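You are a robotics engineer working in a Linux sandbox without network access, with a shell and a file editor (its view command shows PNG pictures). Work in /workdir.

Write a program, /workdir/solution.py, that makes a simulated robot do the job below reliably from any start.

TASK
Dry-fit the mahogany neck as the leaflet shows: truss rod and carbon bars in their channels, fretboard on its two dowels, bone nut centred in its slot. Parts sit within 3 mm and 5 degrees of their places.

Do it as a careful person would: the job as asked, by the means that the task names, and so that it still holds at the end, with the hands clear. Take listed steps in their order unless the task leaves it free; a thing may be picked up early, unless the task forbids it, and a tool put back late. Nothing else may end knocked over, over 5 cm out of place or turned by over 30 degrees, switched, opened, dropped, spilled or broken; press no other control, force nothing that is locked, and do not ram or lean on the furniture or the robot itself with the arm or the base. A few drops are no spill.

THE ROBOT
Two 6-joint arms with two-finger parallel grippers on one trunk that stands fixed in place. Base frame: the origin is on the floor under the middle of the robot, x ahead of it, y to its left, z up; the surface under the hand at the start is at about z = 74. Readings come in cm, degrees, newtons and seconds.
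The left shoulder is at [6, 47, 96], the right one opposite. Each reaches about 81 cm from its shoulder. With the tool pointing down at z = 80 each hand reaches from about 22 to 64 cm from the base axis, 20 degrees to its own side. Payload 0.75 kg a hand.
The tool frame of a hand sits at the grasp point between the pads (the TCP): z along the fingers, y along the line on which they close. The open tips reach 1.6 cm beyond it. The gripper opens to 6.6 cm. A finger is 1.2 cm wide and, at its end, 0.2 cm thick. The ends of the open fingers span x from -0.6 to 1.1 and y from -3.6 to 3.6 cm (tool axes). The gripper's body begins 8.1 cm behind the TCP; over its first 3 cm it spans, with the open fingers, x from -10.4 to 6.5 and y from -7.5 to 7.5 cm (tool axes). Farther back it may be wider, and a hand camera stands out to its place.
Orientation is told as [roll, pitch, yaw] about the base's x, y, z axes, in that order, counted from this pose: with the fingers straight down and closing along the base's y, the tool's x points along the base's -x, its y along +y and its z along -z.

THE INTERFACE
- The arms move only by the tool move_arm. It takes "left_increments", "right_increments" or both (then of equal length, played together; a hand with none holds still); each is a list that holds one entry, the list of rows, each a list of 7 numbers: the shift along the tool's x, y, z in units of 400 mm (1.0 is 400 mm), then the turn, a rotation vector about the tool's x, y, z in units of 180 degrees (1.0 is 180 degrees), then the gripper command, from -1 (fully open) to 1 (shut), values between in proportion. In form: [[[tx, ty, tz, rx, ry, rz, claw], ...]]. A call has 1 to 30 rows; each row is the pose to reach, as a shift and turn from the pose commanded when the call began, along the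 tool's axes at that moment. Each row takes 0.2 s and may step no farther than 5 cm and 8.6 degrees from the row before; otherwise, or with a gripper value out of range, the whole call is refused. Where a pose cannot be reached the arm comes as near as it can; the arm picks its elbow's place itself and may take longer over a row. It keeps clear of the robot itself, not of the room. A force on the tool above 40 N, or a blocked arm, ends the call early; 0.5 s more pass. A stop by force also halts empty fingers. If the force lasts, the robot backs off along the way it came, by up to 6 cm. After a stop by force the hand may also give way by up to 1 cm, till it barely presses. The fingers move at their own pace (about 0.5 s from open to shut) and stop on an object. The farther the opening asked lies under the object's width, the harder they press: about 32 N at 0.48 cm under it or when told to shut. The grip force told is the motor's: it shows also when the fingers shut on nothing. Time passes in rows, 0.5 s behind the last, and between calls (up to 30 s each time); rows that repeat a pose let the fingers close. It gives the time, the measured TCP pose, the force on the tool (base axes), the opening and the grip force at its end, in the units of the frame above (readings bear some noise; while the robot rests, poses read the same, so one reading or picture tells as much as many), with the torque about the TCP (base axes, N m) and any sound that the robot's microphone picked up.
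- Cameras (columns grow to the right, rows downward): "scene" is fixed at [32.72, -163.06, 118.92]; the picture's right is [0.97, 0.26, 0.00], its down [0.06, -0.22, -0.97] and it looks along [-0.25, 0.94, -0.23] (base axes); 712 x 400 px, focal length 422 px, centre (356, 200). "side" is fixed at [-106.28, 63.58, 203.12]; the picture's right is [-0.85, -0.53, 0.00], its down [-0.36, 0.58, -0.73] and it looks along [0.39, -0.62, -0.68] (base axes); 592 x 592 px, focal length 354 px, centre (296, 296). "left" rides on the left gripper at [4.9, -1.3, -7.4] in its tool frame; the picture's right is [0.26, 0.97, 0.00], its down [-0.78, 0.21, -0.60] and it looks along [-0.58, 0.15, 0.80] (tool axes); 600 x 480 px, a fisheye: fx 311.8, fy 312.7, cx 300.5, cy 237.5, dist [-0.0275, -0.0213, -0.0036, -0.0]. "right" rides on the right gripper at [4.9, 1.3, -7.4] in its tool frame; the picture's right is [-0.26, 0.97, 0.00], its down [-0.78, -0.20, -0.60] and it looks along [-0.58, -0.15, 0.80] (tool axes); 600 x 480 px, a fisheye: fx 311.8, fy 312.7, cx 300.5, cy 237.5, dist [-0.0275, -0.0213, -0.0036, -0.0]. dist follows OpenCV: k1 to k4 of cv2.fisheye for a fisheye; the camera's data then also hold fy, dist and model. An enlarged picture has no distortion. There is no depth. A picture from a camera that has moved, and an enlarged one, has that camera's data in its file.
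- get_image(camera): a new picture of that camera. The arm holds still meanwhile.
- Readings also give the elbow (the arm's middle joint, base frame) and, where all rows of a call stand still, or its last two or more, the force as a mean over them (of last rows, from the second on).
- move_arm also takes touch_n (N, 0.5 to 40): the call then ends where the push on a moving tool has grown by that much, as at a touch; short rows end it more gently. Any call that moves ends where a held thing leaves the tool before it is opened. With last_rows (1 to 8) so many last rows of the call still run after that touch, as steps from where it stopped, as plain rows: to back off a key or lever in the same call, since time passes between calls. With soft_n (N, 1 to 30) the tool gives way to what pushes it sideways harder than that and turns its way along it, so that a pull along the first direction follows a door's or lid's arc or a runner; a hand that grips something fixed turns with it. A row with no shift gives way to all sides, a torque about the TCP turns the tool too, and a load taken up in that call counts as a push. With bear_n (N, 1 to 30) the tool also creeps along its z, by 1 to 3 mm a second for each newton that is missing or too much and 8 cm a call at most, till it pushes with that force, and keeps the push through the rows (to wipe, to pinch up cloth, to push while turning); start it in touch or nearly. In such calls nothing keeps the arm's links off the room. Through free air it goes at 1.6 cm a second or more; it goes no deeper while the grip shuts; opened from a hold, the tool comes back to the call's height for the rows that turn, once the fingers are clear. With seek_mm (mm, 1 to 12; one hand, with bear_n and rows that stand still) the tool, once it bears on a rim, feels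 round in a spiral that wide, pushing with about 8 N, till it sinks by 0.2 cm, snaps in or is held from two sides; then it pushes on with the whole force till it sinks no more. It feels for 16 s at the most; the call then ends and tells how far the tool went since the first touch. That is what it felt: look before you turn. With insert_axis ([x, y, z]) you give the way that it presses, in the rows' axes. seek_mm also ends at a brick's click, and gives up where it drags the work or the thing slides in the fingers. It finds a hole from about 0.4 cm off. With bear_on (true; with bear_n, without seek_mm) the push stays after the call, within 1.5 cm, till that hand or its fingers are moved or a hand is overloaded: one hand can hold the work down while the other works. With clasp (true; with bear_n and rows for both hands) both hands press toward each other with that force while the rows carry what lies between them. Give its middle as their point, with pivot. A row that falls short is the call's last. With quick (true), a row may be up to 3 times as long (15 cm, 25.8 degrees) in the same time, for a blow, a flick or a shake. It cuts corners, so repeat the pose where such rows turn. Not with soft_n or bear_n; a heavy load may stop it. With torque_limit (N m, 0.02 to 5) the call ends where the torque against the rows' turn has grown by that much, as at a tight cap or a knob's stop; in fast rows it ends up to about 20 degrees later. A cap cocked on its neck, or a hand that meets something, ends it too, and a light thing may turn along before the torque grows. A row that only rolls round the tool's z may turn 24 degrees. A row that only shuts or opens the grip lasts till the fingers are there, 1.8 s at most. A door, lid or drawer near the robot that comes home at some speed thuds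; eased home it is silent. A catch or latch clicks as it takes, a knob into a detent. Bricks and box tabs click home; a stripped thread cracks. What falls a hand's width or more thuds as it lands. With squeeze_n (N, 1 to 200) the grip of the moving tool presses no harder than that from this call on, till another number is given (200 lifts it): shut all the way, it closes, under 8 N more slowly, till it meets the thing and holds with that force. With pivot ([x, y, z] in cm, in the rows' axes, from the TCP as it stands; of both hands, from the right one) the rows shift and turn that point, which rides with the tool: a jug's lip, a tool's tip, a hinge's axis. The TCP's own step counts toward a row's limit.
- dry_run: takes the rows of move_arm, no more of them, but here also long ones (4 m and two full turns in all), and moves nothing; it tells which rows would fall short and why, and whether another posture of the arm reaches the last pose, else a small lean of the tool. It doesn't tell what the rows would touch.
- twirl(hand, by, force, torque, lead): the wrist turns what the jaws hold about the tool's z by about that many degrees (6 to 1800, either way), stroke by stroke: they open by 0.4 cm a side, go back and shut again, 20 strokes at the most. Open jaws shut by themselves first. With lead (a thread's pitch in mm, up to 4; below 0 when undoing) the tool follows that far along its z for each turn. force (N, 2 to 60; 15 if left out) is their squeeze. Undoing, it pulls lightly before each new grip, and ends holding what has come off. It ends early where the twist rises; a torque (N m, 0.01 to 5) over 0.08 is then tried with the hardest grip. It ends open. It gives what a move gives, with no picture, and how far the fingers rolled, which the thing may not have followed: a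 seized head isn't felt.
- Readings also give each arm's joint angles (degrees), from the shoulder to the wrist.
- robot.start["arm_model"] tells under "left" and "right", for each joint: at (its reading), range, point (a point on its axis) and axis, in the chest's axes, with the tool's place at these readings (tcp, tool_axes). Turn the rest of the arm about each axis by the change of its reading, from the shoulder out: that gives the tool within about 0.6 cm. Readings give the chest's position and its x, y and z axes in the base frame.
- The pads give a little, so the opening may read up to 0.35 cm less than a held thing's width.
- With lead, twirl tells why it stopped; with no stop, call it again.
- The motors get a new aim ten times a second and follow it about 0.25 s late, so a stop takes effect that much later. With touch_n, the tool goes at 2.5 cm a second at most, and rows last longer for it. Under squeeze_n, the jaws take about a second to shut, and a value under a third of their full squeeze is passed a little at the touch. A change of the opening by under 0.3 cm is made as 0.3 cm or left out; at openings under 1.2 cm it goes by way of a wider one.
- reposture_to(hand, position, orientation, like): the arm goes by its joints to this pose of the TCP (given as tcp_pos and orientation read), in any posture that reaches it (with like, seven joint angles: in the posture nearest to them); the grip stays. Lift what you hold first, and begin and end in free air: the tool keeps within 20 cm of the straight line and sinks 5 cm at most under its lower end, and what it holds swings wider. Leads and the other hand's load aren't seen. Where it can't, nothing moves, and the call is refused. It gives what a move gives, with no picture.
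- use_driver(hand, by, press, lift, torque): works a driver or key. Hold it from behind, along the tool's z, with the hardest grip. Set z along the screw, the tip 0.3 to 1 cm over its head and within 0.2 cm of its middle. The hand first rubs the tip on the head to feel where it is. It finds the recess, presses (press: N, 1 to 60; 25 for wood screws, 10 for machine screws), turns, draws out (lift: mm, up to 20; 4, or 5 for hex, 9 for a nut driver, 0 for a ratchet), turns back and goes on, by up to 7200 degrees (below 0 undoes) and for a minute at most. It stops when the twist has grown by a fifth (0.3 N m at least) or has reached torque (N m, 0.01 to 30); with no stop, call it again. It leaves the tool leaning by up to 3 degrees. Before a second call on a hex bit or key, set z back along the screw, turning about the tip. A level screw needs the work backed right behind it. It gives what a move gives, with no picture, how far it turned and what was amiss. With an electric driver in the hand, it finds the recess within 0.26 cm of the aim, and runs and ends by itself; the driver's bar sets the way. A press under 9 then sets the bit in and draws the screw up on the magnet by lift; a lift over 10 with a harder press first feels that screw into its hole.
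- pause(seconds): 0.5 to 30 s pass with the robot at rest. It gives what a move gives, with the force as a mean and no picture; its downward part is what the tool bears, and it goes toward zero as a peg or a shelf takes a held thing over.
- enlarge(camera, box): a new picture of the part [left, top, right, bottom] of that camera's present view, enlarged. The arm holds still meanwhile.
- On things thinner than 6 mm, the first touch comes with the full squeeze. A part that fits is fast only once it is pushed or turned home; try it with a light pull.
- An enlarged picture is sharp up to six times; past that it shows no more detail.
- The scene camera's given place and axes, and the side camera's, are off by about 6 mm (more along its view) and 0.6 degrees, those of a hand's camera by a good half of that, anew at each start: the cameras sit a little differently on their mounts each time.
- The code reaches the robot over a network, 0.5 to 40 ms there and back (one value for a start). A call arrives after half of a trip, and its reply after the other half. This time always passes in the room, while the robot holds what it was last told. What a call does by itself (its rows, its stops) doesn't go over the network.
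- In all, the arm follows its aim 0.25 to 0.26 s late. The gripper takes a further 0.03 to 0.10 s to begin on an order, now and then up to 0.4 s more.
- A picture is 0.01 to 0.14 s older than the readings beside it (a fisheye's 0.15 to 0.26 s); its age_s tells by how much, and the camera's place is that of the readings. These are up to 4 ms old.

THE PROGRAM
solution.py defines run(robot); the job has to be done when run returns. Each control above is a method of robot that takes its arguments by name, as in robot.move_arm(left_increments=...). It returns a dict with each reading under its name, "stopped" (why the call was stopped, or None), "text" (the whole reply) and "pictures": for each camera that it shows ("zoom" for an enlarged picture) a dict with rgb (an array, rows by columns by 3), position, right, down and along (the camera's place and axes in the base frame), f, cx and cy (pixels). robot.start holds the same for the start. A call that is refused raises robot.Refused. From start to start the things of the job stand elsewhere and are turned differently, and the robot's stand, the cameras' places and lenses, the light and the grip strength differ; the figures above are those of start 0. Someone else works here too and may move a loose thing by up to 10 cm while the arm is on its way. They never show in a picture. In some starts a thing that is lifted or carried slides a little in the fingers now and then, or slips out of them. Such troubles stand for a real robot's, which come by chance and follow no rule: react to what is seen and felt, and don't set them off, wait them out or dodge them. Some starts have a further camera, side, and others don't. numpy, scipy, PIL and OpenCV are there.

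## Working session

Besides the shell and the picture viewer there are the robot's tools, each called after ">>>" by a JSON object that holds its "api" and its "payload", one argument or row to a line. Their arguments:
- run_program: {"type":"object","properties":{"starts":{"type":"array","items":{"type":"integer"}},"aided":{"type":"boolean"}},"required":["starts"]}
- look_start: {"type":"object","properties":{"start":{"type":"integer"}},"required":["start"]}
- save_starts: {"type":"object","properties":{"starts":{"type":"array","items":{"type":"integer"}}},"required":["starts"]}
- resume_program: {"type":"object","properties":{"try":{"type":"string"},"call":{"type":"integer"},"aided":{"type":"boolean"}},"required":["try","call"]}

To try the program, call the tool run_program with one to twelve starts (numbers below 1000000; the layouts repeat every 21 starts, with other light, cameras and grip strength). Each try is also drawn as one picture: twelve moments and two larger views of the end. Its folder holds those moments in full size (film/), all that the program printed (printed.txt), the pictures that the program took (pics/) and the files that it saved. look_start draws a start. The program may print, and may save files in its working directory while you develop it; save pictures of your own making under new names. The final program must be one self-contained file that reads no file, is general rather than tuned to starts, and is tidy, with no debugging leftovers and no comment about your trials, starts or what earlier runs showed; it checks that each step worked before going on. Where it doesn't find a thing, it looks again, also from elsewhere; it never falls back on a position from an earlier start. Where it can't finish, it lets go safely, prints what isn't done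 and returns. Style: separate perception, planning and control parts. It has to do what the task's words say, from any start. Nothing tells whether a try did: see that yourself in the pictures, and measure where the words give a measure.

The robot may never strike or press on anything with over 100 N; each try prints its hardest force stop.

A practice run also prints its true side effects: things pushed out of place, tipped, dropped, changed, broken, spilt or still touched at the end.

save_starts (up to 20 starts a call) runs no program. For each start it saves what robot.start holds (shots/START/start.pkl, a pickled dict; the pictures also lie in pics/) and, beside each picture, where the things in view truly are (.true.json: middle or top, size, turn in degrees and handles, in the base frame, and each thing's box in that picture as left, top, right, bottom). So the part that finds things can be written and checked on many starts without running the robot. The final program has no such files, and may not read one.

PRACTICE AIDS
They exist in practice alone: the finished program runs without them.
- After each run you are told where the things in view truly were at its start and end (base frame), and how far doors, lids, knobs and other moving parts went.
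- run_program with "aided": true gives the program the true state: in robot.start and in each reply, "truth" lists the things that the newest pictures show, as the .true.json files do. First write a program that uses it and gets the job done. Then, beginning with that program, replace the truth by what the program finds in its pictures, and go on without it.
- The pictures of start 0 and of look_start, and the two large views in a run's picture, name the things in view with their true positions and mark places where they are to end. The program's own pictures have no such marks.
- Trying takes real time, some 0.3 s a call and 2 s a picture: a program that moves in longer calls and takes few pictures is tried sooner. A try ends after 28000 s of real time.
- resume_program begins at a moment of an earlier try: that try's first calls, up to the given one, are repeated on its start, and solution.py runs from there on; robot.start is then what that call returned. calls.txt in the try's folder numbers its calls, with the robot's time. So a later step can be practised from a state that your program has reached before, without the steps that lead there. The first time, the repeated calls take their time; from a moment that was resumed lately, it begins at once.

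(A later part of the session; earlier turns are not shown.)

```bash
cd /workdir; cat src/60_control.py src/70_workshop.py
```

```text
# ======================================================================================================
# Control: moves a hand in spite of its soft, sticky joints, and takes its pictures
# ======================================================================================================
class Hand:
    """One arm with its gripper and camera. Each joint has some play from friction, a sag, and a stiffness in N cm."""
    PLAY = np.array([0.22, 0.75, 0.4, 0.2, 0.12, 0.25]) * DEG
    SAG = np.array([0, -0.55, 0.2, 0, -0.2, 0]) * DEG
    STIFFNESS = np.array([10, 28, 23, 3, 11, 2]) * 1000.0

    def __init__(self, robot, side):
        start = robot.start
        self.robot, self.side = robot, side
        self.linkage = Linkage(start["arm_model"][side], np.array(start["chest position"]))
        self.calibration = Calibration(self.linkage, np.eye(4))
        self.read(start)
        self.command = self.linkage.forward(self.q)
        self.claw = -1.0
        self.bias, self.adrift, self.stopped = self.SAG, False, False
        self.held, self.busy, self.partner = None, False, None
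        self.told_mount = inverse(self.command) @ View(start["pictures"][side]).reported
        self.mount = self.told_mount

    def read(self, reply):
        """Takes the joint angles from a reply, refined by its finer reading of the pose."""
        side = self.side
        self.angles = list(reply[f"{side}_joint angles"])
        q = np.array(self.angles)[JOINTS] * DEG * self.linkage.signs
        turned = Rotation.from_euler("xyz", reply[f"{side}_orientation"], degrees=True).as_matrix()
        told, tool = pose(reply[f"{side}_tcp_pos"], turned @ np.diag([-1.0, 1, -1])), self.linkage.forward(q)
        weights = 1 / spread(0.008, 0.04)
        slopes = np.vstack([self.linkage.jacobian(q) * weights[:, None], np.eye(6) * weights[-1]])
        misses = np.r_[twist_between(tool, told, origin(tool)) * weights, np.zeros(6)]
        self.q = q + np.linalg.lstsq(slopes, misses, rcond=None)[0]
        self.opening, self.squeeze = reply[f"{side}_grip_width"], reply[f"{side}_grasp_force"]

    @property
    def tool(self):
        return self.calibration.tool(self.q)

    def send(self, commands, claws=None, **limit):
        """Plays commanded poses (base frame), with rows put in where a step would be too long.

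        A stop is a setback, unless a limit on the force is given.
        """
        rows, last = [], self.command
        elbows = self.linkage.inverse(np.array([last, *commands]))[:, 2]
        if elbows.min() < min(17 * DEG, elbows[0] - DEG):
            raise OutOfReach(f"the {self.side} arm would be stretched too far")
        for command, claw in zip(commands, [self.claw] * len(commands) if claws is None else claws):
            rows += [(step, claw) for step in between(last, command, 4.5, 8 * DEG)]
            last = command
        for first in range(0, len(rows), 30):
            poses, grips = zip(*rows[first:first + 30])
            steps = inverse(self.command) @ np.array(poses)
            table = np.column_stack([origin(steps) / 40, rotvec(steps[:, :3, :3]) / np.pi, grips])
            reply = self.robot.move_arm(**{f"{self.side}_increments": [table.tolist()]}, **limit)
            self.command, self.claw = poses[-1], grips[-1]
            self.read(reply)
            self.partner.read(reply)
            halt = reply["stopped"] or next((key for key in reply if "out of reach" in key), None)
            if halt:
                self.note("halt", self, reply)
                self.command, self.adrift, self.stopped = self.linkage.forward(self.q), True, True
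                if limit:
                    return
                raise Trouble(f"the {self.side} arm stopped: {halt}")

    def follow(self, path, free=True):
        """Moves through joint readings, leading each joint by its sag and its friction. The elbow always stays a little bent."""
        commands, last, heading = [], self.q, np.zeros(6)
        for q in path:
            heading = np.clip(heading + (q - last) / (0.15 * DEG), -1, 1)
            led = q + self.bias + heading * self.PLAY
            commands.append(led + max(0, 18 * DEG - led[2]) * np.array([0, -0.5, 1, 0, -0.5, 0]))
            last = q
        self.send(self.linkage.forward(np.array(commands)))
        if free and self.adrift:
            self.command, self.adrift = self.linkage.forward(commands[-1] + self.q - path[-1]), False
        elif free:
            self.bias = self.bias + np.clip(path[-1] - self.q, -DEG, DEG) * 0.7

    def start_afresh(self, q):
        """Goes to a posture close by, with the fingers down, by an absolute order: a stop leaves the commanded pose in doubt."""
        command = self.linkage.forward(q)
        with suppress(self.robot.Refused):
            self.read(self.robot.reposture_to(hand=self.side, position=origin(command).tolist(), orientation=[0, 0, 0],
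                                              like=self.angles))
            self.command, self.bias, self.adrift, self.stopped = command, self.SAG, False, False

    def glide(self, goal, step=1.5, pivot=None, free=True):
        """Moves the tool in a straight line."""
        self.follow(self.calibration.joints(between(self.tool, goal, step, 4 * DEG, pivot)), free)

    def rise(self, height, up=Z):
        """Draws the tool back in a straight line, slowly at first, as far as the arm can follow."""
        steps = np.minimum(np.cumsum(np.minimum(0.15 * 2.0 ** np.arange(16), 1.5)), height)
        path = self.calibration.joints(shifted(self.tool, np.outer(np.unique(steps), up)))
        self.follow(path, free=False)

    def nudge(self, shifts, **limit):
        """Plays plain shifts from the present command; unlike turns, they leave the wrist's joints at rest."""
        self.send(shifted(self.command, np.array(shifts) @ self.calibration.mounting()[:3, :3]), **limit)

    def slide(self, shift):
        """Nudges the tool on till it has truly moved by a small shift."""
        goal, way = origin(self.tool) + shift, unit(shift)
        for _ in range(5 + int(norm(shift) / 0.2)):
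            rest = (goal - origin(self.tool)) @ way
            if rest < 0.06:
                return
            self.nudge(np.outer((0.5, 1), min(rest, 0.25) * way))

    def push(self, depth, force):
        """Goes straight down, by no more than the depth, till it pushes with the force."""
        self.nudge(np.outer(np.linspace(0, depth, 26)[1:], -Z), touch_n=force)

    def sink(self, spot, depth, across, sway, most, gate=0.0):
        """Wiggles a spot of the tool down from free air by a depth, and returns how far it got.

        While it sticks, the push grows up to the most, but only once it has sunk past the gate. Soft joints would turn
        a plain shift into a slanting push, so each one is led by as much as it gives under a straight one.
        """
        axes, linkage = self.calibration.mounting()[:3, :3], self.linkage
        lever = (spot - origin(self.tool)) @ axes
        give = linkage.jacobian(self.q).T @ np.r_[-Z, np.cross(lever, -Z)] / self.STIFFNESS
        local, aim, force = point(inverse(self.tool), spot), self.command, 0.0
        self.nudge(np.outer(np.arange(1, 6) * 0.1, -Z))
        sunk = spot[2] - point(self.tool, local)[2]
        while sunk < depth - 0.1 and force <= (most if sunk > gate else 3):
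            loaded = linkage.forward(linkage.inverse(shifted(aim, -sunk * Z)) + force * give)
            self.send(shifted(loaded, wiggle(across, min(0.3, depth - sunk + 0.05), sway) @ axes), touch_n=40)
            before, sunk = sunk, spot[2] - point(self.tool, local)[2]
            self.note("sank", force, point(self.tool, local) - spot)
            force += (sunk < before + 0.06 or sunk <= gate) * (3 + 0.3 * force)
        self.send([shifted(aim, -sunk * Z)] * 2)
        return sunk

    def settle(self, marks, targets, slack, up=Z, tries=36, first=1):
        """Lands again and again in the same way, correcting its aim ever less, till points of the tool meet their targets."""
        back = self.calibration.mounting()[:3, :3].T
        aside = back.T @ np.cross(Z, unit(origin(self.command) - self.linkage.shoulder))
        path = np.array([rise * up - off * aside for rise, off in
                         ((1.2, 0.1), (2.4, 0.6), (2.4, 0.6), (1.6, 0.3), (0.8, 0), (0.4, 0), (0.2, 0), (0, 0))])
        last = np.zeros(6)
        for attempt in range(tries):
            tool = self.tool
            misses = (targets - carry(tool, marks)) / slack
            self.note("land", attempt, misses * slack)
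            if attempt >= first and abs(misses).max() < 1 + 0.07 * attempt:
                return
            slopes = point_slopes(carry(tool, marks) - origin(tool)) / np.ravel(slack)[:, None]
            damping = np.diag(spread(1.0, 0.25) ** -2)
            twist = np.linalg.solve(slopes.T @ slopes + damping, slopes.T @ misses.ravel())
            far = abs(misses * slack).max() > 0.7 and (slopes @ twist) @ (slopes @ last) > 0
            twist = last = twist * (1 if attempt < 2 or far else max(0.3, 1 / attempt))
            aim = twisted(self.command, (twist.reshape(2, 3) @ back.T).ravel(), origin(self.command))
            self.send(shifted(aim, path @ back.T))
        raise Trouble(f"the {self.side} hand does not come to its place")

    def note(self, *what):
        pass

    def rest(self):
        self.send([self.command] * 2)

    def grip(self, opening):
        claw = float(np.clip(1 - 2 * opening / FULL_OPENING, -1, 1))
        if claw != self.claw:
            self.send([self.command] * 4, [claw] * 4)

    def picture(self, box=None):
        """A view, placed by the calibration; with a box, an enlarged one."""
        reply = self.robot.enlarge(camera=self.side, box=box) if box else self.robot.get_image(camera=self.side)
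        view = View(reply["pictures"]["zoom" if box else self.side])
        view.q = self.q = self.linkage.inverse(view.reported @ inverse(self.told_mount))
        view.fingers = [solid.at(inverse(self.mount)) for solid in finger_solids(self.opening)]
        view.place = self.calibration.tool(view.q) @ self.mount
        return view

    def zoom(self, wide, spot, radius):
        """Enlarges the part of the wide view that shows so many cm around a spot."""
        half = float(np.clip(radius * wide.focal / norm(spot - wide.eye), 50, 150))
        centre = np.clip(wide.pixels(spot), half, (wide.width - half, wide.height - half))
        return self.picture([*map(float, centre - half), *map(float, centre + half)])
# ======================================================================================================
# The workshop: both hands, what is known of the bench, and how that knowledge is got
# ======================================================================================================
class Workshop:
    """The two hands and what is known of the things on the bench."""
    SURVEY = (((0, 24), (0, 0)), ((-17, 27), (-11, 6)), ((-16, 8), (-12, -4)), ((-13, 18), (10, 0)),
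              ((-10, -4), (0, -3)), ((9, 4), (-2, -4)), ((10, 26), (0, 8)), ((10, 16), (-14, 0)))

    def __init__(self, robot):
        self.hands = [Hand(robot, "right"), Hand(robot, "left")]
        self.hands[0].partner, self.hands[1].partner = self.hands[::-1]
        self.parts = [Part(kind) for kind in KINDS for _ in kind.goals]
        self.leaflet = leaflet_solid(np.array([(15, -35, 0), (15, 35, 0)]))
        self.stands = {}
        self.surveys = 0

    def solids(self, *without):
        """All known bodies on the bench, but for the given parts, stands or the neck."""
        things = [(shape, place) for shape, place in ((NECK, pose()), *self.stands.items()) if shape not in without]
        things += [(part.shape, part.place) for part in self.parts if part.place is not None and part not in without]
        deck = DECK.at(self.hands[0].calibration.mounting())
        return [self.leaflet, deck, *HARDWARE_TRAY, *(solid for shape, place in things for solid in shape.solids_at(place))]

    def screens(self, kind, part=None):
        """All that may hide a part. A long one that lies flush in its channel still shows its upper edges."""
        return self.solids(NECK, part) + [solid.grown(-0.13 * kind.long) for solid in NECK.solids]

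    def park(self, hand):
        """Takes an empty hand up and back to its own side."""
        home, route = home_posture(hand), None
        if hand.calibration.tools and norm(hand.q - home) > 5 * DEG:
            hand.rise(max(0.1, 9 - origin(hand.tool)[2]))
            route = plan_route(hand, hand.calibration.tool(home), self.solids(), hand.partner)
        hand.follow(joint_steps(hand.q, home) if route is None else route)
        if hand.stopped:
            hand.start_afresh(home)
        hand.grip(FULL_OPENING)

    def go(self, hand, *goals):
        """Moves a hand to the first of the tool poses that it can get to; if need be, free hands make way first."""
        for idle in (None, *(free for free in (hand.partner, hand) if not free.busy)):
            if idle:
                self.park(idle)
            routes = (plan_route(hand, goal, self.solids(hand.held), hand.partner) for goal in goals)
            route = next((route for route in routes if route is not None), None)
            if route is not None:
                return hand.follow(route)
        self.note("noway", hand, goals)
        raise Trouble(f"there is no way for the {hand.side} hand")

    def look(self, hand, spots=()):
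        """Takes a wide picture and enlargements of (spot, radius), and finds the hand's true pose from the neck.

        The last fit leaves out the jig's cross edges, since the neck has some play along it.
        """
        other = hand.partner
        arm = gripper_solids(other.tool, other.opening)
        wide = hand.picture()
        wide.screens = arm
        views = [wide] + [hand.zoom(wide, np.array(spot, float), radius) for spot, radius in spots
                          if wide.shows(spot + np.array([0 * Z, X, -X, Y, -Y]) * radius / 3, 25).sum() > 1]
        for view in views:
            view.screens = [solid.grown(0.06) for solid in self.solids(NECK)] + arm
            view.fingers += [finger.at(inverse(view.place) @ other.tool) for finger in finger_solids(other.opening)]
        tool, doubt = hand.calibration.tool(wide.q), hand.calibration.doubt(wide.q)
        error = np.sqrt(np.trace(doubt[:3, :3]) + np.trace(doubt[3:, 3:]) * wide.eye[2] ** 2)
        fit = fit_shape(views, NECK, pose(), 4 * doubt, narrowing(0.3), origin(tool))
        if error > 0.45 or fit.quality < 0.6:
            guess = search_neck(wide, pose(), 2 + min(2 * error, 4), np.arange(-4, 4.1, 1), (-3, 0, 3), 0.15)
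            second = fit_shape(views, NECK, guess, 4 * doubt + np.diag(spread(0.5, 1) ** 2), narrowing(0.5), origin(tool))
            fit = max(fit, second, key=lambda fit: fit.quality)
        self.note("look", hand, views, fit, error)
        correction = pose()
< truncated lines 258-260 >
...orrection, doubt = inverse(fit.place), np.linalg.inv(fit.information / 12 + np.linalg.inv(doubt))
            hand.calibration.learn(wide.q, correction @ tool, np.linalg.inv(fit.information + np.diag(spread(3, 6) ** -2)))
        for view in views:
            view.place, view.doubt, view.screens = correction @ view.place, repivoted(doubt, -origin(tool)), arm
        return views

    def note(self, *what):
        pass

    def calibrate_camera(self, hand):
        """Finds the camera's true place on the hand from the fingertips in its picture."""
        wide = hand.picture()
        tips = [hand.zoom(wide, point(hand.tool, (0.3, y, 1.0)), 1.7) for y in (-3.3, 3.3)]
        for view in tips:
            view.place, view.fingers = pose(), []
        shape = Shape([], fingertip_edges(hand.opening), fuzz=0.001)
        for shift in sorted(itertools.product(signed(1), signed(1), signed(0.7, 1.4, 2.1)), key=norm):
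            guess = shifted(inverse(hand.told_mount), np.multiply(shift, (0.45, 0.45, 1)))
            fit = fit_shape(tips, shape, guess, spread((0.4, 0.4, 0.8), 0.4), narrowing(0.6), 0 * Z)
            if fit.support > 0.85:
                hand.mount = inverse(fit.place)
                self.note("mount", twist_between(hand.told_mount, hand.mount, origin(hand.mount)), shift, fit.support)
                return True
        return False

    def sight_neck(self, hand, guesses, shift, closely):
        """Starts the hand's calibration afresh from a search for the neck; returns the fit."""
        wide, fits = hand.picture(), []
        fitted = [solid.grown(0.1) for part in self.parts if part.goal is not None for solid in part.shape.solids_at(part.goal)]
        shape = Shape(NECK.solids + fitted, NECK.edges, fuzz=NECK.fuzz)
        for guess in guesses:
            guess = search_neck(wide, guess, shift, np.arange(-15, 15.1, 1.5), (-3, 0, 3), 0.3)
            guess = search_neck(wide, guess, 3, np.arange(-2, 2.1, 0.5), (-2, -1, 0, 1, 2), 0.15)
            fits.append(fit_shape([wide], shape, guess, spread(1.5, 3), narrowing(0.6), wide.eye))
            if fits[-1].quality > 0.75:
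                break
        fit = max(fits, key=lambda fit: fit.support + fit.quality)
        if closely:
            spots = [point(fit.place, (0, y, NECK_TOP)) for y in ((13, 26) if self.end_of(hand) > 0 else (-29, -22))]
            views = [wide] + [hand.zoom(wide, spot, 7) for spot in spots]
            fit = fit_shape(views, shape, fit.place, spread(1.5, 3), narrowing(0.6), wide.eye)
        self.note("first", hand, [wide], fit)
        if fit.support > 0.55 and fit.count > 100:
            neck = inverse(hand.calibration.mounting()) @ fit.place
            seen = inverse(fit.place) @ hand.calibration.tool(wide.q)
            level = pose((*origin(neck)[:2], 74), turn(np.arctan2(neck[1, 0], neck[0, 0]), Z))
            hand.calibration = Calibration(hand.linkage, inverse(level))
            hand.calibration.learn(wide.q, seen, np.diag(spread(0.2, 0.4) ** 2))
        return fit

    def find_neck(self, hand):
        """Ties the hand's camera to its fingertips, and the arm to the neck."""
        side = np.sign(hand.linkage.shoulder[1])
        for x, y, lean in ((40, 16, 14), (44, 24, 22), (36, 8, 6), (40, 32, 12), (46, 12, 22), (30, 20, 0)):
            hand.calibration = Calibration(hand.linkage, pose())
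            tool = pose((x, side * y - 8, 98), turn(np.pi - lean * DEG, Y))
            hand.follow(joint_steps(hand.q, hand.linkage.inverse(tool)))
            hand.rest()
            if not self.calibrate_camera(hand):
                continue
            self.sight_neck(hand, [pose((53, -10, 74), turn(heading, Z)) for heading in (0, np.pi)], 24, False)
            if hand.calibration.tools and self.face_landmark(hand):
                fit = self.sight_neck(hand, [pose()], 12, True)
                if fit.quality > 0.65 and fit.cross_count > 25:
                    return
        hand.calibration = Calibration(hand.linkage, pose())
        raise Trouble("the neck was not found")

    def knows_neck(self, hand):
        """Tells whether the neck is where the hand's calibration has it."""
        if not hand.calibration.tools or not self.face_landmark(hand):
            return False
        wide, spot = hand.picture(), self.landmark(hand)
        wide.screens = [solid.grown(0.06) for solid in self.solids(NECK)]
        fits = (fit_shape([wide], shape, pose(), spread(0.4, 0.6), narrowing(0.5), wide.eye) for shape in (NECK, NECK_SURROUND))
        return any(fit.quality > 0.6 and norm(point(fit.place, spot) - spot) < 0.4 for fit in fits)

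    def landmark(self, hand):
        return np.array([-2, 21 * self.end_of(hand) - 3, NECK_TOP])

    def face_landmark(self, hand):
        """Brings the hand's camera over its end of the neck; tells whether it gets there."""
        with suppress(Trouble):
            self.view_from(hand, self.landmark(hand), 28 * Z)
            return True
        return False

    def end_of(self, hand):
        """+1 for the hand at the neck's head, -1 for the one at its heel."""
        return np.sign(hand.linkage.shoulder[1] * hand.calibration.base[1, 1])

    def nearer_hand(self, spot):
        return min(self.hands, key=lambda hand: norm(point(hand.calibration.mounting(), hand.linkage.shoulder) - spot))

    def view_from(self, hand, spot, offset):
        """Brings the hand's camera near to a place beside a spot, and turns it to the spot."""
        other = hand.partner
        options = viewpoints(hand, spot, self.solids(), other, [other.q])
        options.sort(key=lambda option: option[2] + norm(option[0] - spot - offset) / 3)
        hand.grip(FULL_OPENING)
        self.go(hand, *(tool for _, tool, _ in options[:5]))
        hand.rest()

    def survey(self):
        """Pictures of the whole bench, each place from several sides, and from other sides at each call."""
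        views, swing = [], turn(self.surveys * 100 * DEG, Z)
        self.surveys += 1
        for hand in self.hands:
            self.park(hand.partner)
            if not self.knows_neck(hand):
                self.find_neck(hand)
            mirror = (1, self.end_of(hand), 1)
            for place, offset in self.SURVEY:
                spot = np.array([*place, 0.0]) * mirror
                self.view_from(hand, spot, swing @ (*offset, 27) * mirror)
                views += self.look(hand, [(spot + 6 * Y, 11), (spot - 6 * Y, 11)])
        return views

    def take_stock(self):
        """Finds the stands and every part that is not seated."""
        views = self.survey()
        loose = [part for part in self.parts if part.goal is None]
        for view in views:
            view.screens = NECK.solids[:3]
        chart = Chart(views)
        self.leaflet = chart.leaflet() or self.leaflet
        chart.erase(self.leaflet)
        for shape, yaws in ((BLOCK, np.arange(0, 90, 3)), (ROD_REST, np.arange(-90, 90, 2))):
            for score, place in chart.search(shape, yaws, [0], 4, [])[:1]:
                lift = place[2, 3] + shape.corners[:, 2].min()
                if score > 0.55 and lift < 0.35:
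                    place = shifted(place, -lift * Z)
                    self.stands[shape] = fit_shape(near_views(views, shape, place), shape, place,
                                                   spread((0.5, 0.5, 0.01), (0.01, 0.01, 3)), narrowing(0.6)).place
        for part in (part for part in loose if part.place is not None):
            part.earlier, part.place = part.place, None
        rest = self.stands.pop(BOARD_REST, None) if any(part.kind is BOARD_KIND for part in loose) else None
        for kind in (BOARD_KIND, ROD_KIND, BAR_KIND, NUT_KIND, DOWEL_KIND):
            if kind is NUT_KIND:
                sticks = [carry(part.place, np.outer((-0.5, 0.5), part.shape.size * Y)) for part in self.parts
                          if part.kind in (ROD_KIND, BAR_KIND) and part.place is not None]
                for view in views:
                    view.screens = NECK.solids[:3]
                chart = Chart(views, sticks)
                chart.erase(self.leaflet)
            for part in (part for part in loose if part.kind is kind):
                part.place = self.identify(kind, chart, views, part.earlier)
                self.note("found", part)
                if kind is BOARD_KIND:
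                    self.place_rest(part.place, rest)

    def place_rest(self, board, earlier):
        """The fretboard's rest stays where it was, unless the fretboard is there now. At first it is hidden under that."""
        if earlier is None:
            if board is not None and lies_on_rest(board):
                self.stands[BOARD_REST] = pose(origin(board) * (1, 1, 0), levelled(board))
        elif board is None or clearance(carry(board, BOARD.wires), BOARD_REST.solids_at(earlier)) > -0.38:
            self.stands[BOARD_REST] = earlier

    def identify(self, kind, chart, views, earlier):
        """The pose of one more part of a kind, or None. A long one does not come to lie the other way round."""
        for view in views:
            view.screens = self.screens(kind)
        for goal in kind.goals if kind is BAR_KIND else ():
            if clearance(origin(goal), self.solids(NECK)) > 0.1 and lies_flush(views, goal, 0.6):
                return goal
        solids = self.solids() + [underpinned(part.shape.solids_at(part.place)[0]) for part in self.parts
                                  if kind is DOWEL_KIND and part.kind is BOARD_KIND and part.place is not None]
        yaws = kind.yaws
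        if earlier is not None and kind in (ROD_KIND, BOARD_KIND):
            yaws = yaws[turn(yaws * DEG, Z) @ Y @ earlier[:3, 1] > 0]
        found = chart.search(kind.shape, yaws, kind.tilts, 20 if kind.long else 40, solids)
        guesses = [place for score, place in found[:4 if kind.long else 10] if score > 0.15]
        guesses += [place @ pose(slide * Y) for place in guesses[:kind.long] for slide in (-1.2, -0.6, 0.6, 1.2)]
        if earlier is not None:
            guesses += [earlier, *(goal for goal in kind.goals if norm(origin(goal) - origin(earlier)) < 2.5)]
        candidates = []
        for guess in guesses:
            near = near_views(views, kind.shape, guess)
            fit = fit_board(near, guess) if kind is BOARD_KIND else fit_shape(near, kind.shape, guess, kind.doubt, narrowing(0.4))
            others = self.solids(NECK)
            if clearance(origin(fit.place), others) > 0.1 and clearance(carry(fit.place, kind.shape.wires), others) > -0.38:
                candidates.append((fit.quality * min(1, fit.count / 30) + chart.score(kind.shape, fit.place), fit))
        for merit, fit in sorted(candidates, key=lambda entry: -entry[0])[:3]:
            self.note("candidate", kind, merit, fit)
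            if not kind.long and merit > 0.5:
                fit = self.inspect(kind, fit.place)
            if fit.quality > 0.6 and merit > (0.9 if kind.long else 0.5):
                return fit.place
        return None

    def inspect(self, kind, place):
        """Fits a small part to close pictures from two sides."""
        hand = self.nearer_hand(origin(place))
        self.park(hand.partner)
        views = []
        for offset in ((-14, 0, 20), (0, 16 * self.end_of(hand), 19)):
            self.view_from(hand, origin(place), np.array(offset))
            views += self.look(hand, [(origin(place), 4)])
        for view in views:
            view.screens = self.solids()
        fit = fit_shape(views, kind.shape, place, 2 * kind.doubt, narrowing(0.7))
        self.note("inspect", hand, views, fit, kind)
        return fit if fit.count > 30 else Fit(place, fit.information)

    def side_views(self, part, place):
        """Low views across both ends of a long part."""
        views = []
        for hand in self.hands:
            hand.busy = False
        for spot in carry(place, np.outer((-0.35, 0.35), part.shape.size * Y)):
            hand = self.nearer_hand(spot)
            way = (point(hand.calibration.mounting(), hand.linkage.shoulder) - spot) * X
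            self.view_from(hand, spot, 18 * unit(way) + 12 * Z)
            views += self.look(hand, [(spot, 5)])
        for view in views:
            view.screens = view.screens + self.screens(part.kind, part)
        self.note("side", views, place)
        return views

    def pictures_of(self, worker, part, marks, slack, to_grip):
        """Fresh views of a part, the other hand's from two sides and the worker's own.

        For a part that is to be gripped, they are placed by the worker's hand rather than by the neck.
        """
        kind, observer, looks = part.kind, worker.partner, []
        spots = [(spot, 3.5) for spot in carry(part.place, marks[:2 if kind.long else 1])]
        observer.grip(FULL_OPENING)
        for tools in best_viewpoints(observer, worker, kind.shape, part.place, marks, slack, self.solids(part)):
            with suppress(Trouble):
                self.go(observer, *tools)
                observer.rest()
                looks += [(worker.q, view) for view in self.look(observer, spots)]
        views = self.look(worker, spots + [(point(worker.tool, TIP), 3.5)] * kind.long)
        for then, view in looks:
            if worker.held is part:
                view.place = worker.tool @ inverse(worker.calibration.tool(then)) @ view.place
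            view.doubt = view.doubt + to_grip * views[0].doubt
        for view in views if to_grip else ():
            view.place, view.doubt = worker.calibration.tool(view.q) @ worker.mount, np.zeros((6, 6))
        views += [view for _, view in looks]
        for view in views:
            view.screens = view.screens + self.screens(kind, part)
        return views

    def measure(self, worker, part, marks, slack, doubt, pivot, others=(), to_grip=False):
        """Fits a part to fresh pictures: where it is thought to be, at the other poses, and where it may have slid to."""
        kind, held = part.kind, worker.held is part
        views = self.pictures_of(worker, part, marks, slack, to_grip)
        if held:
            part.place = worker.tool @ part.hold
        fit = max((fit_shape(views, kind.shape, place, doubt, narrowing(0.5), pivot) for place in (part.place, *others)),
                  key=lambda fit: fit.merit * fit.quality)
        needed = fit.merit + 0.25 * abs(fit.merit) + 5
        for twist in kind.slips if held and fit.quality < 0.7 else ():
            slid = fit_shape(views, kind.shape, worker.tool @ twisted(part.hold, twist, TIP), doubt, narrowing(0.5), pivot)
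            if slid.merit > max(needed, fit.merit):
                fit = slid
            if fit.quality > 0.85:
                break
        self.note("measure", worker, views, fit, part)
        if fit.quality < 0.5 or fit.count < 15:
            raise Trouble(f"the {kind.name} is not where it should be")
        part.place = fit.place
        if held:
            part.hold = inverse(worker.tool) @ part.place
```

```bash
cd /workdir; sed -n 1,270p src/80_job.py
```

```text
# ======================================================================================================
# The job: takes each part to its seat, and checks every step
# ======================================================================================================
class Fitter(Workshop):
    """Fits the parts in the leaflet's order. It keeps count of what it moves to get at them, so that nothing strays far."""
    PATIENCE = 12

    def __init__(self, robot):
        super().__init__(robot)
        self.rakes, self.shoves, self.pulled = 0, 0, 0.0

    def take(self, part, transfer):
        """Grips a part where it lies."""
        hand, kind, grasp = transfer.hand, part.kind, shifted(transfer.grasp["tool"], part.lift * Z)
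        part.place, part.width, part.stubborn = transfer.start, transfer.grasp["width"], False
        up = way_out(part.place @ grasp)
        self.go(hand, shifted(part.place @ grasp, 3.5 * up))
        hand.busy = True
        hand.grip(roomy_width(part.place @ grasp, part.width, self.solids(part)))
        marks = point(grasp, TIP) + np.outer((0, 0.2, -0.2), kind.shape.axis * kind.shape.size)
        slack = [(0.06, 0.06, 0.04), (0.1, 0.2, 0.1), (0.1, 0.2, 0.1)]
        self.measure(hand, part, marks, slack, kind.doubt, origin(part.place), to_grip=True)
        tool = part.place @ grasp
        if finger_room(tool, part.width, self.solids(part)) < -0.1:
            raise Trouble(f"there is no room to grip the {kind.name}")
        tips = np.array([(x, side * hand.opening / 2, TIP_Z) for x in TIP_X for side in (-1, 1)])
        above = 0.9 + part.width * abs(tool[2, 1])
        hand.glide(shifted(tool, above * up))
        hand.settle(tips, carry(tool, tips) + above * up, np.full(tips.shape, 0.1), up)
        hand.nudge(np.outer(np.linspace(0, -above, 5)[1:], up))
        hand.settle(tips, carry(tool, tips), np.tile((0.08, 0.08, 0.05), (4, 1)), up, first=0)
        slip = twist_between(inverse(grasp), inverse(hand.tool) @ part.place, TIP) * (1, 0, 1, 0, 1, 0)
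        hand.grip(0)
        hold = twisted(inverse(grasp), slip, TIP)
        hand.held, part.hold, part.home = part, flush_hold(hold, kind.shape) if any(kind.cants) else hold, part.place
        self.note("gripped", hand, part)
        self.check_grip(hand)

    def pick(self, part, transfer):
        """Takes a part and lifts it clear."""
        self.take(part, transfer)
        transfer.hand.rise(2.5 + part.overhang, way_out(transfer.hand.tool))
        self.check_grip(transfer.hand)

    def check_grip(self, hand):
        """Makes sure that the hand has its part. One that has twisted over between the pads is put down on the spot."""
        part = hand.held
        if not part or hand.opening < max(0.6 * part.width - 0.1, part.width - 1):
            if part and hand.opening > 0.2:
                hand.push(12, 8)
                self.release(hand)
            hand.held = None
            raise Trouble(f"the {hand.side} hand has lost its part")

    def measure_held(self, hand, marks):
        self.check_grip(hand)
        part, turned = hand.held, np.kron(np.eye(2), hand.tool[:3, :3])
        part.place = hand.tool @ part.hold
        doubt = turned @ np.diag(part.kind.looseness ** 2) @ turned.T
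        self.measure(hand, part, marks, part.kind.slack, doubt, point(hand.tool, TIP))

    def release(self, hand):
        part, hand.held = hand.held, None
        part.place = hand.tool @ part.hold
        hand.grip(open_width(part.width))
        hand.rise(3.5, way_out(hand.tool))

    def marks(self, hand, kind, goal):
        """A kind's marks; of a long one, the first is at the end that the other hand sees best."""
        marks = np.array(kind.marks, float)
        if kind.long and point(goal, marks[0])[1] * self.end_of(hand) > point(goal, marks[1])[1] * self.end_of(hand):
            marks[:2] = marks[1::-1]
        return marks

    def offsets(self, part, goal, marks):
        offsets = carry(part.place, marks) - carry(goal, marks)
        self.note("offsets", part, offsets)
        return offsets

    def hover(self, hand, place, marks, height, scale):
        """Settles the held part so far above a place."""
        part = hand.held
        hand.settle(carry(part.hold, marks), carry(place, marks) + height * Z, scale * np.array(part.kind.slack))

    def line_up(self, hand, place, marks):
        """Brings the held part close above a place, till the pictures agree that it is there."""
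        part = hand.held
        height = 0.35 if part.kind.long else 0.7
        for _ in range(3):
            hand.glide(shifted(place, (height + 0.35) * Z) @ inverse(part.hold))
            self.hover(hand, place, marks, height, 3)
            expected = part.hold
            self.measure_held(hand, marks)
            if norm(carry(part.hold, marks) - carry(expected, marks)).max() < (0.45 if part.kind.long else 0.25):
                return

    def set_down(self, hand, place):
        """Lays the held part on a free place."""
        part = hand.held
        marks = self.marks(hand, part.kind, place)
        place = canted(hand, place, point(place, marks[0]))
        self.go(hand, shifted(place, (2 + part.overhang) * Z) @ inverse(part.hold))
        with suppress(Trouble):
            self.measure_held(hand, marks)
        self.check_grip(hand)
        hand.glide(shifted(place, 0.9 * Z) @ inverse(part.hold))
        self.hover(hand, place, marks, 0.5, 3)
        hand.nudge(np.outer(np.arange(1, 8) * 0.1, -Z))
        self.release(hand)

    def room_to_sink(self, hand, goal):
        """How far the held part can go down to its goal before the fingers touch something."""
        part = hand.held
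        grip = point(inverse(part.hold), TIP)
        drop = max(0, point(part.place, grip)[2] - point(goal, grip)[2])
        return drop - min(drop, release_height(shifted(hand.tool, -drop * Z), part.width, self.solids(part), drop))

    def rock_in(self, hand, goal, marks, onward):
        """Rocks a rod or bar down if it has found its groove; tells whether it will drop into place when it is let go."""
        part, kind = hand.held, hand.held.kind
        self.measure_held(hand, marks)
        offsets = self.offsets(part, goal, marks)
        for _ in range(2 if offsets[0, 2] < kind.seat - 0.15 and abs(offsets[0] @ kind.across) < 0.25 else 0):
            slide = onward * (0.22 - offsets[0] @ onward)
            depth = self.room_to_sink(hand, goal) + 0.25
            hand.nudge(np.vstack([np.linspace(0, slide, 5)[1:], slide + wiggle(kind.across, depth)]))
            self.measure_held(hand, marks)
            offsets = self.offsets(part, goal, marks)
            if np.all(offsets[:, 2] < (0.65 * kind.seat, kind.seat + 0.75)) and abs(offsets[:, :2]).max() < 0.25:
                return True
        return False

    def push_in(self, hand, goal, marks):
        """Pushes a small part down from above its seat, and tells whether it is well in. For a dowel, that is felt."""
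        part, kind = hand.held, hand.held.kind
        if kind.backoff:
            hand.slide(kind.backoff * kind.onward)
        part.place = hand.tool @ part.hold
        foot = point(part.place, (0, 0, marks[0, 2]))
        above = origin(part.place)[2] - origin(goal)[2] - kind.seat
        depth = self.room_to_sink(hand, goal)
        if kind is NUT_KIND:
            depth = max(depth, above + 0.12) + 0.1
        inside = hand.sink(foot, depth, kind.across, 0.3, kind.firmness, above + 0.2) - above
        self.note("inside", round(inside, 2))
        if kind is DOWEL_KIND:
            return inside > 0.45
        for _ in range(3 if inside > 0.04 else 0):
            self.measure_held(hand, marks)
            offsets = self.offsets(part, goal, marks)
            height = offsets[:2, 2].mean()
            if height > kind.seat - 0.08 or abs(offsets[:2, 1]).max() > (0.15 if height > 0.17 else 0.3):
                return False
            if abs(offsets[0, 0]) < 0.12:
                return True
            hand.slide(-offsets[0, 0] * X)
        return False

    def thread_on(self, hand, goal, marks):
        """Steers the fretboard down once one of its holes is on a dowel; tells whether both have got there."""
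        part, kind = hand.held, hand.held.kind
        for last in (False, False, False, True):
            self.measure_held(hand, marks)
            offsets = self.offsets(part, goal, marks)[:2]
            threaded = (offsets[:, 2] < kind.seat - 0.15) & (norm(offsets[:, :2]) < 0.25)
            if threaded.all() and offsets[:, 2].max() < kind.seat / 2:
                return True
            if last or not threaded.any():
                return False
            slide = -X * offsets[~threaded, 0].sum() / 2
            depth = self.room_to_sink(hand, goal) + 0.1
            hand.nudge(np.vstack([np.linspace(0, slide, 3)[1:], slide + wiggle(kind.across, depth)]))

    def seat(self, hand, goal):
        """Offers the held part to its seat, one end first if it is long, till it is so far in that it can be let go."""
        part = hand.held
        kind, marks = part.kind, self.marks(hand, part.kind, goal)
        onward = unit(point(goal, marks[0]) - point(goal, marks[1])) if kind.onward is None else kind.onward
        self.go(hand, shifted(entry_pose(hand, goal, marks, onward), 1.5 * Z) @ inverse(part.hold))
        self.measure_held(hand, marks)
        entry = entry_pose(hand, goal, marks, onward)
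        if not kind.long:
            lowest = shifted(entry, kind.backoff * onward - kind.seat * Z) @ inverse(part.hold)
            room = kind.seat - release_height(lowest, part.width, self.solids(part), 1)
            self.note("room", round(room, 2))
            if room < 0.02:
                part.lift = min(0.2, part.lift + 0.1)
                raise Trouble(f"the {kind.name} is gripped too low")
        drift = np.zeros(3)
        for attempt in range(7):
            self.line_up(hand, entry, marks)
            if kind.long:
                aside, shifts = feeling(kind.across, attempt)
                self.hover(hand, shifted(entry, aside - drift), marks, 0.15, 1)
                self.offsets(Part(kind, hand.tool @ part.hold), entry, marks)
                hand.nudge(shifts)
                done = self.thread_on(hand, goal, marks) if kind is BOARD_KIND else self.rock_in(hand, goal, marks, onward)
            else:
                self.hover(hand, shifted(entry, scatter(kind.across, attempt)), marks, 0.2, 1)
                self.offsets(Part(kind, hand.tool @ part.hold), entry, marks)
                done = self.push_in(hand, goal, marks)
            if done:
                return self.release(hand)
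            if kind is BOARD_KIND:
                drift = np.clip(drift + 0.5 * self.offsets(part, goal, marks)[0] * (1, 1, 0), -0.25, 0.25)
            hand.nudge(wiggle(kind.across, -1.0, 0.15)[1::2])
            hand.rise(kind.seat)
        for dowel in (other for other in self.parts if kind is BOARD_KIND and other.kind is DOWEL_KIND):
            dowel.goal = None
        raise Trouble(f"the {kind.name} does not go in")

    def poise(self, hand, tool, opening):
        """Brings a hand's fingertips exactly to a tool pose."""
        self.go(hand, shifted(tool, 3.2 * Z))
        hand.grip(opening)
        self.look(hand)
        tips = np.array([(x, 0, TIP_Z) for x in TIP_X])
        hand.glide(shifted(tool, 0.8 * Z))
        hand.settle(tips, carry(tool, tips), np.tile((0.06, 0.06, 0.12), (2, 1)))

    def rake(self, edge, way, distance):
        """Sets shut fingertips down behind a point of a thing's upper edge, and draws it along; returns the hand."""
        tools = fingertip_poses([edge - gap * way - 0.45 * Z for gap in (0.7, 1.0, 1.3)], range(0, 360, 15))
        small = [solid.grown(0.2) for part in self.parts if not part.kind.long and part.place is not None
                 for solid in part.shape.solids_at(part.place)]
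        hand, tool = plan_touch(self.hands, tools, 0, self.solids() + small, 0.12, (distance + 0.5) * way)
        self.poise(hand, tool, 0)
        hand.glide(shifted(tool, (free_travel(tool, 0, way, self.solids()) + distance) * way), 0.4, free=False)
        hand.glide(shifted(hand.tool, 0.4 * (Z - way)), free=False)
        hand.rise(3.5)
        hand.grip(FULL_OPENING)
        return hand

    def rake_board(self, board, swing, distance):
        """Swings the fretboard on its rest by its far edge; returns the hand, or None if none can reach."""
        for y in np.sign(board[:3, 1] @ swing.along) * np.array([10, 16, 22]):
            edge = point(board, (-board_half_width(y) * np.sign(board[:3, 0] @ swing.way), y, 0.3))
            with suppress(OutOfReach):
                return self.rake(edge, swing.way, distance * (BOARD_SPAN + abs(y)) / (2 * BOARD_SPAN))
        return None

    def pull(self, swing, distance):
        """Takes the fretboard's rest by the end of a cross bar, and swings it; returns the hand."""
        hand, tool = swing.plan_pull(self.hands, self.solids(), distance)
        self.poise(hand, tool, swing.OPENING)
        inward = min(1.0, free_travel(tool, swing.OPENING, -swing.way, self.solids()))
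        hand.glide(shifted(tool, -inward * swing.way), 0.3, free=False)
        hand.grip(0)
        hand.glide(swing(hand.tool, distance), 0.4, free=False)
        hand.grip(swing.OPENING)
        hand.rise(4, -hand.tool[:3, 2])
        return hand

    def draw_nearer(self, part):
        """Swings one end of the fretboard toward the robot, on its rest or with it, if that helps; tells whether it does."""
        rest, hand, start = self.stands.get(BOARD_REST), self.nearer_hand(origin(part.place)), part.place
        if rest is None or not lies_on_rest(start) or abs(point(inverse(rest), origin(start))[0]) > 4.5:
            return False
        swing, distance, pulled = plan_swing(self.hands, hand, rest, start, self.solids(part, BOARD_REST), self.rakes, self.pulled)
        if distance < 0.5:
            return False
        hand = self.pull(swing, distance) if pulled else self.rake_board(start, swing, distance)
        if not hand:
            return False
        self.rakes, self.pulled = self.rakes + (not pulled), self.pulled + pulled
        self.stands[BOARD_REST] = swing(rest, pulled)
        part.place, *others = (swing(start, share * distance) for share in (1, 0.8, 0.6, 0.4, 0.2, 0))
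        self.measure(hand, part, np.array(part.kind.marks), part.kind.slack, spread(0.5, 1.5), origin(part.place), others)
        if pulled:
            rest = part.place @ inverse(start) @ rest
```

```bash
cd /workdir; sed -n 270,530p src/80_job.py
```

```text
            rest = part.place @ inverse(start) @ rest
            self.stands[BOARD_REST] = pose(origin(rest) * (1, 1, 0), levelled(rest))
        return True

    def heave(self, part):
        """Lifts the fretboard by its heel and swings it about its other end onto the neck; tells whether it can."""
        if part.place[1, 1] < 0.8 or not 9.5 < abs(point(part.place, Y * BOARD_LENGTH / 2)[0]) < 19:
            return False
        solids = [solid.grown(0.2) for solid in self.solids(part)]
        transfer = plan_transfer(self.hands, BOARD_BY_ITS_HEEL, part.place, heaving_poses(part.place)[-1], solids, 0)
        self.note("plan", part, transfer)
        hand = transfer.hand
        if not hand:
            return False
        self.take(part, transfer)
        for place in heaving_poses(part.place):
            hand.glide(place @ inverse(part.hold), 0.8, point(hand.tool @ part.hold, Y * BOARD_LENGTH / 2), free=False)
            self.check_grip(hand)
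        self.release(hand)
        hand.busy = False
        self.take_stock()
        return True

    def rake_free(self, part):
        """Draws the fretboard toward the robot from a place where it cannot be gripped; tells whether it can."""
        side = np.sign(part.place[0, 0])
        way = -side * part.place[:3, 0]
        distance = raking_room(part.place, np.maximum(way, (-1, -1, 0)), self.solids(part))
        for y in signed(-5, -10, -15) if distance > 1 and self.rakes < 8 else ():
            with suppress(OutOfReach):
                self.rake(point(part.place, (side * board_half_width(y), y, 0.3)), unit(way * (1, 1, 0)), distance)
                self.rakes += 1
                self.take_stock()
                return True
        return False

    def stand_up(self, hand):
        """Turns the held truss rod, which lies on its side, upright: it is taken anew on its rest with the hand leaning
        one way, and put down with the hand leaning the other way."""
        rod = hand.held
        rod.earlier, rod.place = rod.place, None
        lying = hand.held = replace(rod, kind=ROD_ON_ITS_SIDE, width=LYING_ROD.size[0])
        solids = self.solids()
        moves = righting_moves(self.stands[ROD_REST]) if ROD_REST in self.stands else ()
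        transfers = (self.plan(lying, start, goal, seat=0) for start, goal in moves
                     if is_free(LYING_ROD, start, solids, 0) and is_free(LYING_ROD, goal, solids, 0)
                     and easiest_pose(hand, start, solids) is not None)
        transfer = min(transfers, key=lambda transfer: transfer.cost, default=Transfer())
        self.note("plan", lying, transfer)
        if not transfer.hand:
            raise OutOfReach("the truss rod cannot be turned upright")
        self.set_down(hand, transfer.start)
        hand.busy = False
        self.pick(lying, transfer)
        self.set_down(transfer.hand, transfer.goal)
        rod.place, transfer.hand.busy = pose(origin(transfer.goal) - 0.2 * Z, levelled(transfer.goal)), False

    def shove_block(self, part):
        """Shoves the dowel block away from a small part that is close beside it; tells whether it does."""
        block, body = self.stands.get(BLOCK), part.shape.solids_at(part.place)
        if block is None or self.shoves > 1 or clearance(carry(block, BLOCK.wires), body) > 1.3:
            return False
        sides = np.vstack([block[:3, :2].T, -block[:3, :2].T])
        way = sides[(sides @ (origin(block) - origin(part.place))).argmax()]
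        middle = origin(block) - way * BLOCK.size[0] / 2 + Z * BLOCK.size[2] / 2
        edges = [middle + offset * np.cross(Z, way) for offset in signed(1, 2, 3)]
        edge = min(edges, key=lambda edge: norm(edge - middle) + 9 * (clearance(edge - 0.6 * way, body) < 0.7))
        if clearance(carry(shifted(block, 2.2 * way), BLOCK.wires), self.solids(BLOCK, part)) < 0.2:
            return False
        self.shoves += 1
        self.rake(edge + 0.12 * Z, way, 2.0)
        self.take_stock()
        return True

    def press(self, part, mark, depth, slide):
        """Presses a part down above one of its marks by some depth, and slides it."""
        spot = point(part.place, (*(0.9 * mark[:2]), 0)) + Z * part.shape.size[2] / 2
        tools = fingertip_poses([spot + 0.25 * Z], range(0, 360, 15))
        if part.kind.long and slide.any():
            tools = tools[(abs(tools[:, 2, 0]) > 0.3) | (abs(tools[:, 1, 0]) > 0.9)]
        hand, tool = plan_touch(self.hands, tools, 0, self.solids(part))
        self.poise(hand, tool, 0)
        touch = point(hand.tool @ inverse(tool), spot + 0.25 * Z)
        hand.sink(touch, touch[2] - spot[2] + depth + 0.05, part.kind.across, 0.08, part.kind.firmness)
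        if slide.any():
            hand.nudge(np.outer(np.arange(1, 8 if part.kind.long else 3) * 0.15, -Z))
            hand.slide(slide)
        hand.rise(3.5)
        hand.grip(2)
        return hand

    def straighten(self, nut):
        """Pushes a nut that leans, or stands beside its slot, back against the fretboard's end; returns the hand."""
        face = carry(nut.place, nut.shape.corners)[:, 1].max()
        return self.rake(np.array([origin(nut.place)[0], face, NECK_TOP + 0.85]), -Y, face - NUT_SLOT[1] + 0.2)

    def confirm(self, hand, part, goal):
        """Looks whether a part that was let go sits at its goal; presses it home if it stands proud or has slid."""
        kind, along = part.kind, goal[:3, 1] * (part.kind is not DOWEL_KIND)
        others = toppled(goal) if kind is DOWEL_KIND else shifted(goal, -np.outer(np.arange(0.7, kind.play, 0.7), along))
        for extra in (0, 0.1, 0.2, 0.3, None):
            if kind is BAR_KIND and lies_flush(self.side_views(part, goal), goal, 0.2):
                part.place = part.goal = goal
                return
            marks, last, part.place = self.marks(hand, kind, goal), part.place, goal
            hand.busy = True
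            self.measure(hand, part, marks, kind.slack, kind.doubt, origin(goal), [last, *others])
            hand.busy = False
            offsets = self.offsets(part, goal, marks)
            heights, slid = offsets[:, 2], offsets.mean(axis=0) @ along
            astray = abs(offsets - slid * along)[:, :2].max()
            if heights.min() < -0.3 or astray > (0.9 if kind is NUT_KIND else 0.45) or abs(slid) > 1.5 + kind.play:
                break
            askew, short = kind is NUT_KIND and nut_is_askew(offsets), kind.play > 0 and slid < -0.15
            if heights.max() < 0.18 and np.all(abs(offsets[:, :2]) < kind.tolerance) and not (askew or short and extra == 0):
                part.goal = goal
                return
            if extra is None:
                break
            if askew:
                hand = self.straighten(part)
            else:
                slide = (0.3 * short - slid) * along * (abs(slid) > 0.15)
                hand = self.press(part, marks[heights[:2].argmax()], max(0, heights[:2].max()) + extra, slide)
        raise Trouble(f"the {kind.name} is not seated")

    def stand_by(self, part):
        """Brings the hand that is nearer to a part to where it sees it."""
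        hand = self.nearer_hand(origin(part.place))
        self.view_from(hand, origin(part.place), np.array([-10, 0, 20]))
        return hand

    def free_goals(self, kind):
        taken = [origin(part.goal) for part in self.parts if part.kind is kind and part.goal is not None]
        return [goal for goal in kind.goals if all(norm(origin(goal) - spot) > 0.5 for spot in taken)]

    def plan(self, part, start, goal, seat=None, limit=25.0):
        seat = part.kind.seat if seat is None else seat
        return plan_transfer(self.hands, part.kind, start, goal, self.solids(part), seat, limit)

    def can_take_out(self, part, goal):
        """A dowel is never taken out of its seat again: when it sticks, the neck comes up with it."""
        return part.kind is not DOWEL_KIND and self.plan(part, part.place, goal).hand is not None

    def places_for(self, part, attitude=UPRIGHT):
        """Free places for a part. On the rod's rest it keeps away from small parts that stand higher than that."""
        small = [solid for other in self.parts if not other.kind.long and other.place is not None
                 for solid in other.shape.solids_at(other.place) if solid.corners[:, 2].max() > ROD_REST.size[2] - 0.1]
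        solids = self.solids(part) + [solid.grown(0.8) for solid in small if part.kind.long]
        return resting_places(part, self.stands.get(ROD_REST), solids, attitude)

    def relay(self, part, goals, limit=25.0, attitude=UPRIGHT):
        """Moves a part to a place from which a goal costs less than the limit; tells whether there was one."""
        for place in self.places_for(part, attitude):
            if any(self.plan(part, place, goal, limit=limit).hand for goal in goals):
                transfer = self.plan(part, part.place, place, seat=0)
                if transfer.hand:
                    self.note("plan", part, transfer)
                    self.pick(part, transfer)
                    self.set_down(transfer.hand, transfer.goal)
                    part.place, transfer.hand.busy = place, False
                    return True
        return False

    def make_easier(self, part, goals, cost):
        """Does something that makes it easier to fetch a part; tells whether there was anything."""
        if part.kind is BOARD_KIND and self.draw_nearer(part):
            return True
        if self.relay(part, goals, min(25, cost - 1.5)):
            return True
        if part.fallen and np.isinf(cost) and self.relay(part, self.places_for(part)[:8], attitude=part.shape.stances[1][0]):
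            return True
        if part.kind is BOARD_KIND and np.isinf(cost):
            return self.heave(part) or self.rake_free(part)
        return not part.kind.long and self.shove_block(part)

    def advance(self, kind):
        """Seats one part of a kind, or makes that easier: by clearing it of small parts, or by moving it."""
        self.note("state")
        loose = [part for part in self.parts if part.goal is None and part.place is not None]
        goals = self.free_goals(kind)
        for part, goal in itertools.product((part for part in loose if part.kind is kind), goals):
            goal = part.nearest(goal)
            if part.engages(goal) and not (part.stubborn and self.can_take_out(part, goal)):
                part.stubborn = True
                return self.confirm(self.stand_by(part), part, goal)
        options = [(self.plan(part, part.place, goal), part) for part in loose if part.kind is kind for goal in goals]
        if not options:
            raise Trouble(f"the {kind.name} was not found")
        transfer, part = min(options, key=lambda option: option[0].cost)
        for small in (small for small in loose if kind.long and not small.kind.long):
            if clearance(carry(small.place, small.shape.wires), part.shape.solids_at(part.place)) < 0.3:
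                if self.relay(small, small.kind.goals):
                    return
        if transfer.cost > kind.ease and self.make_easier(part, goals, transfer.cost):
            return
        self.note("plan", part, transfer)
        if not transfer.hand:
            raise Trouble(f"the {kind.name} is out of reach")
        self.pick(part, transfer)
        if kind is ROD_KIND and transfer.hand.opening > 0.72:
            return self.stand_up(transfer.hand)
        self.seat(transfer.hand, transfer.goal)
        self.confirm(transfer.hand, part, transfer.goal)

    def fit_all(self, kind):
        for _ in range(10):
            if not self.free_goals(kind):
                return
            self.advance(kind)
        raise Trouble(f"the {kind.name} does not get nearer to its seat")

    def put_back(self, hand):
        """Frees a hand: its part goes back to where it was, or to a free place."""
        part = hand.held
        solids = self.solids(part)
        free = self.places_for(part)
        places = (easiest_pose(hand, place, solids) for place in ((part.home, *free) if part.kind in (ROD_KIND, BAR_KIND) else (*free, part.home)))
        with suppress(Trouble):
            hand.rest()
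            self.check_grip(hand)
            for place in itertools.islice((place for place in places if place is not None), 5):
                with suppress(Trouble):
                    hand.rise(1.5)
                    return self.set_down(hand, place)
                self.check_grip(hand)
            hand.push(12, 8)
            self.release(hand)

    def let_go(self):
        """Puts down what the hands hold, and takes them away."""
        for hand in self.hands:
            if hand.held:
                self.put_back(hand)
            hand.held, hand.busy = None, False
        for hand in self.hands:
            with suppress(Trouble):
                self.park(hand)

    def work(self):
        """Does the job, and takes stock anew after each setback; returns the kinds that are left undone."""
        for _ in range(self.PATIENCE):
            try:
                self.take_stock()
                for kind in KINDS:
                    self.fit_all(kind)
                break
            except Trouble as trouble:
                print(f"Setback: {trouble}.")
            finally:
                self.let_go()
        return [kind for kind in KINDS if self.free_goals(kind)]


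def run(robot):
    undone = Fitter(robot).work()
    print("Not fitted: " + ", ".join(kind.name for kind in undone) + "." if undone else "All parts are seated.")
```

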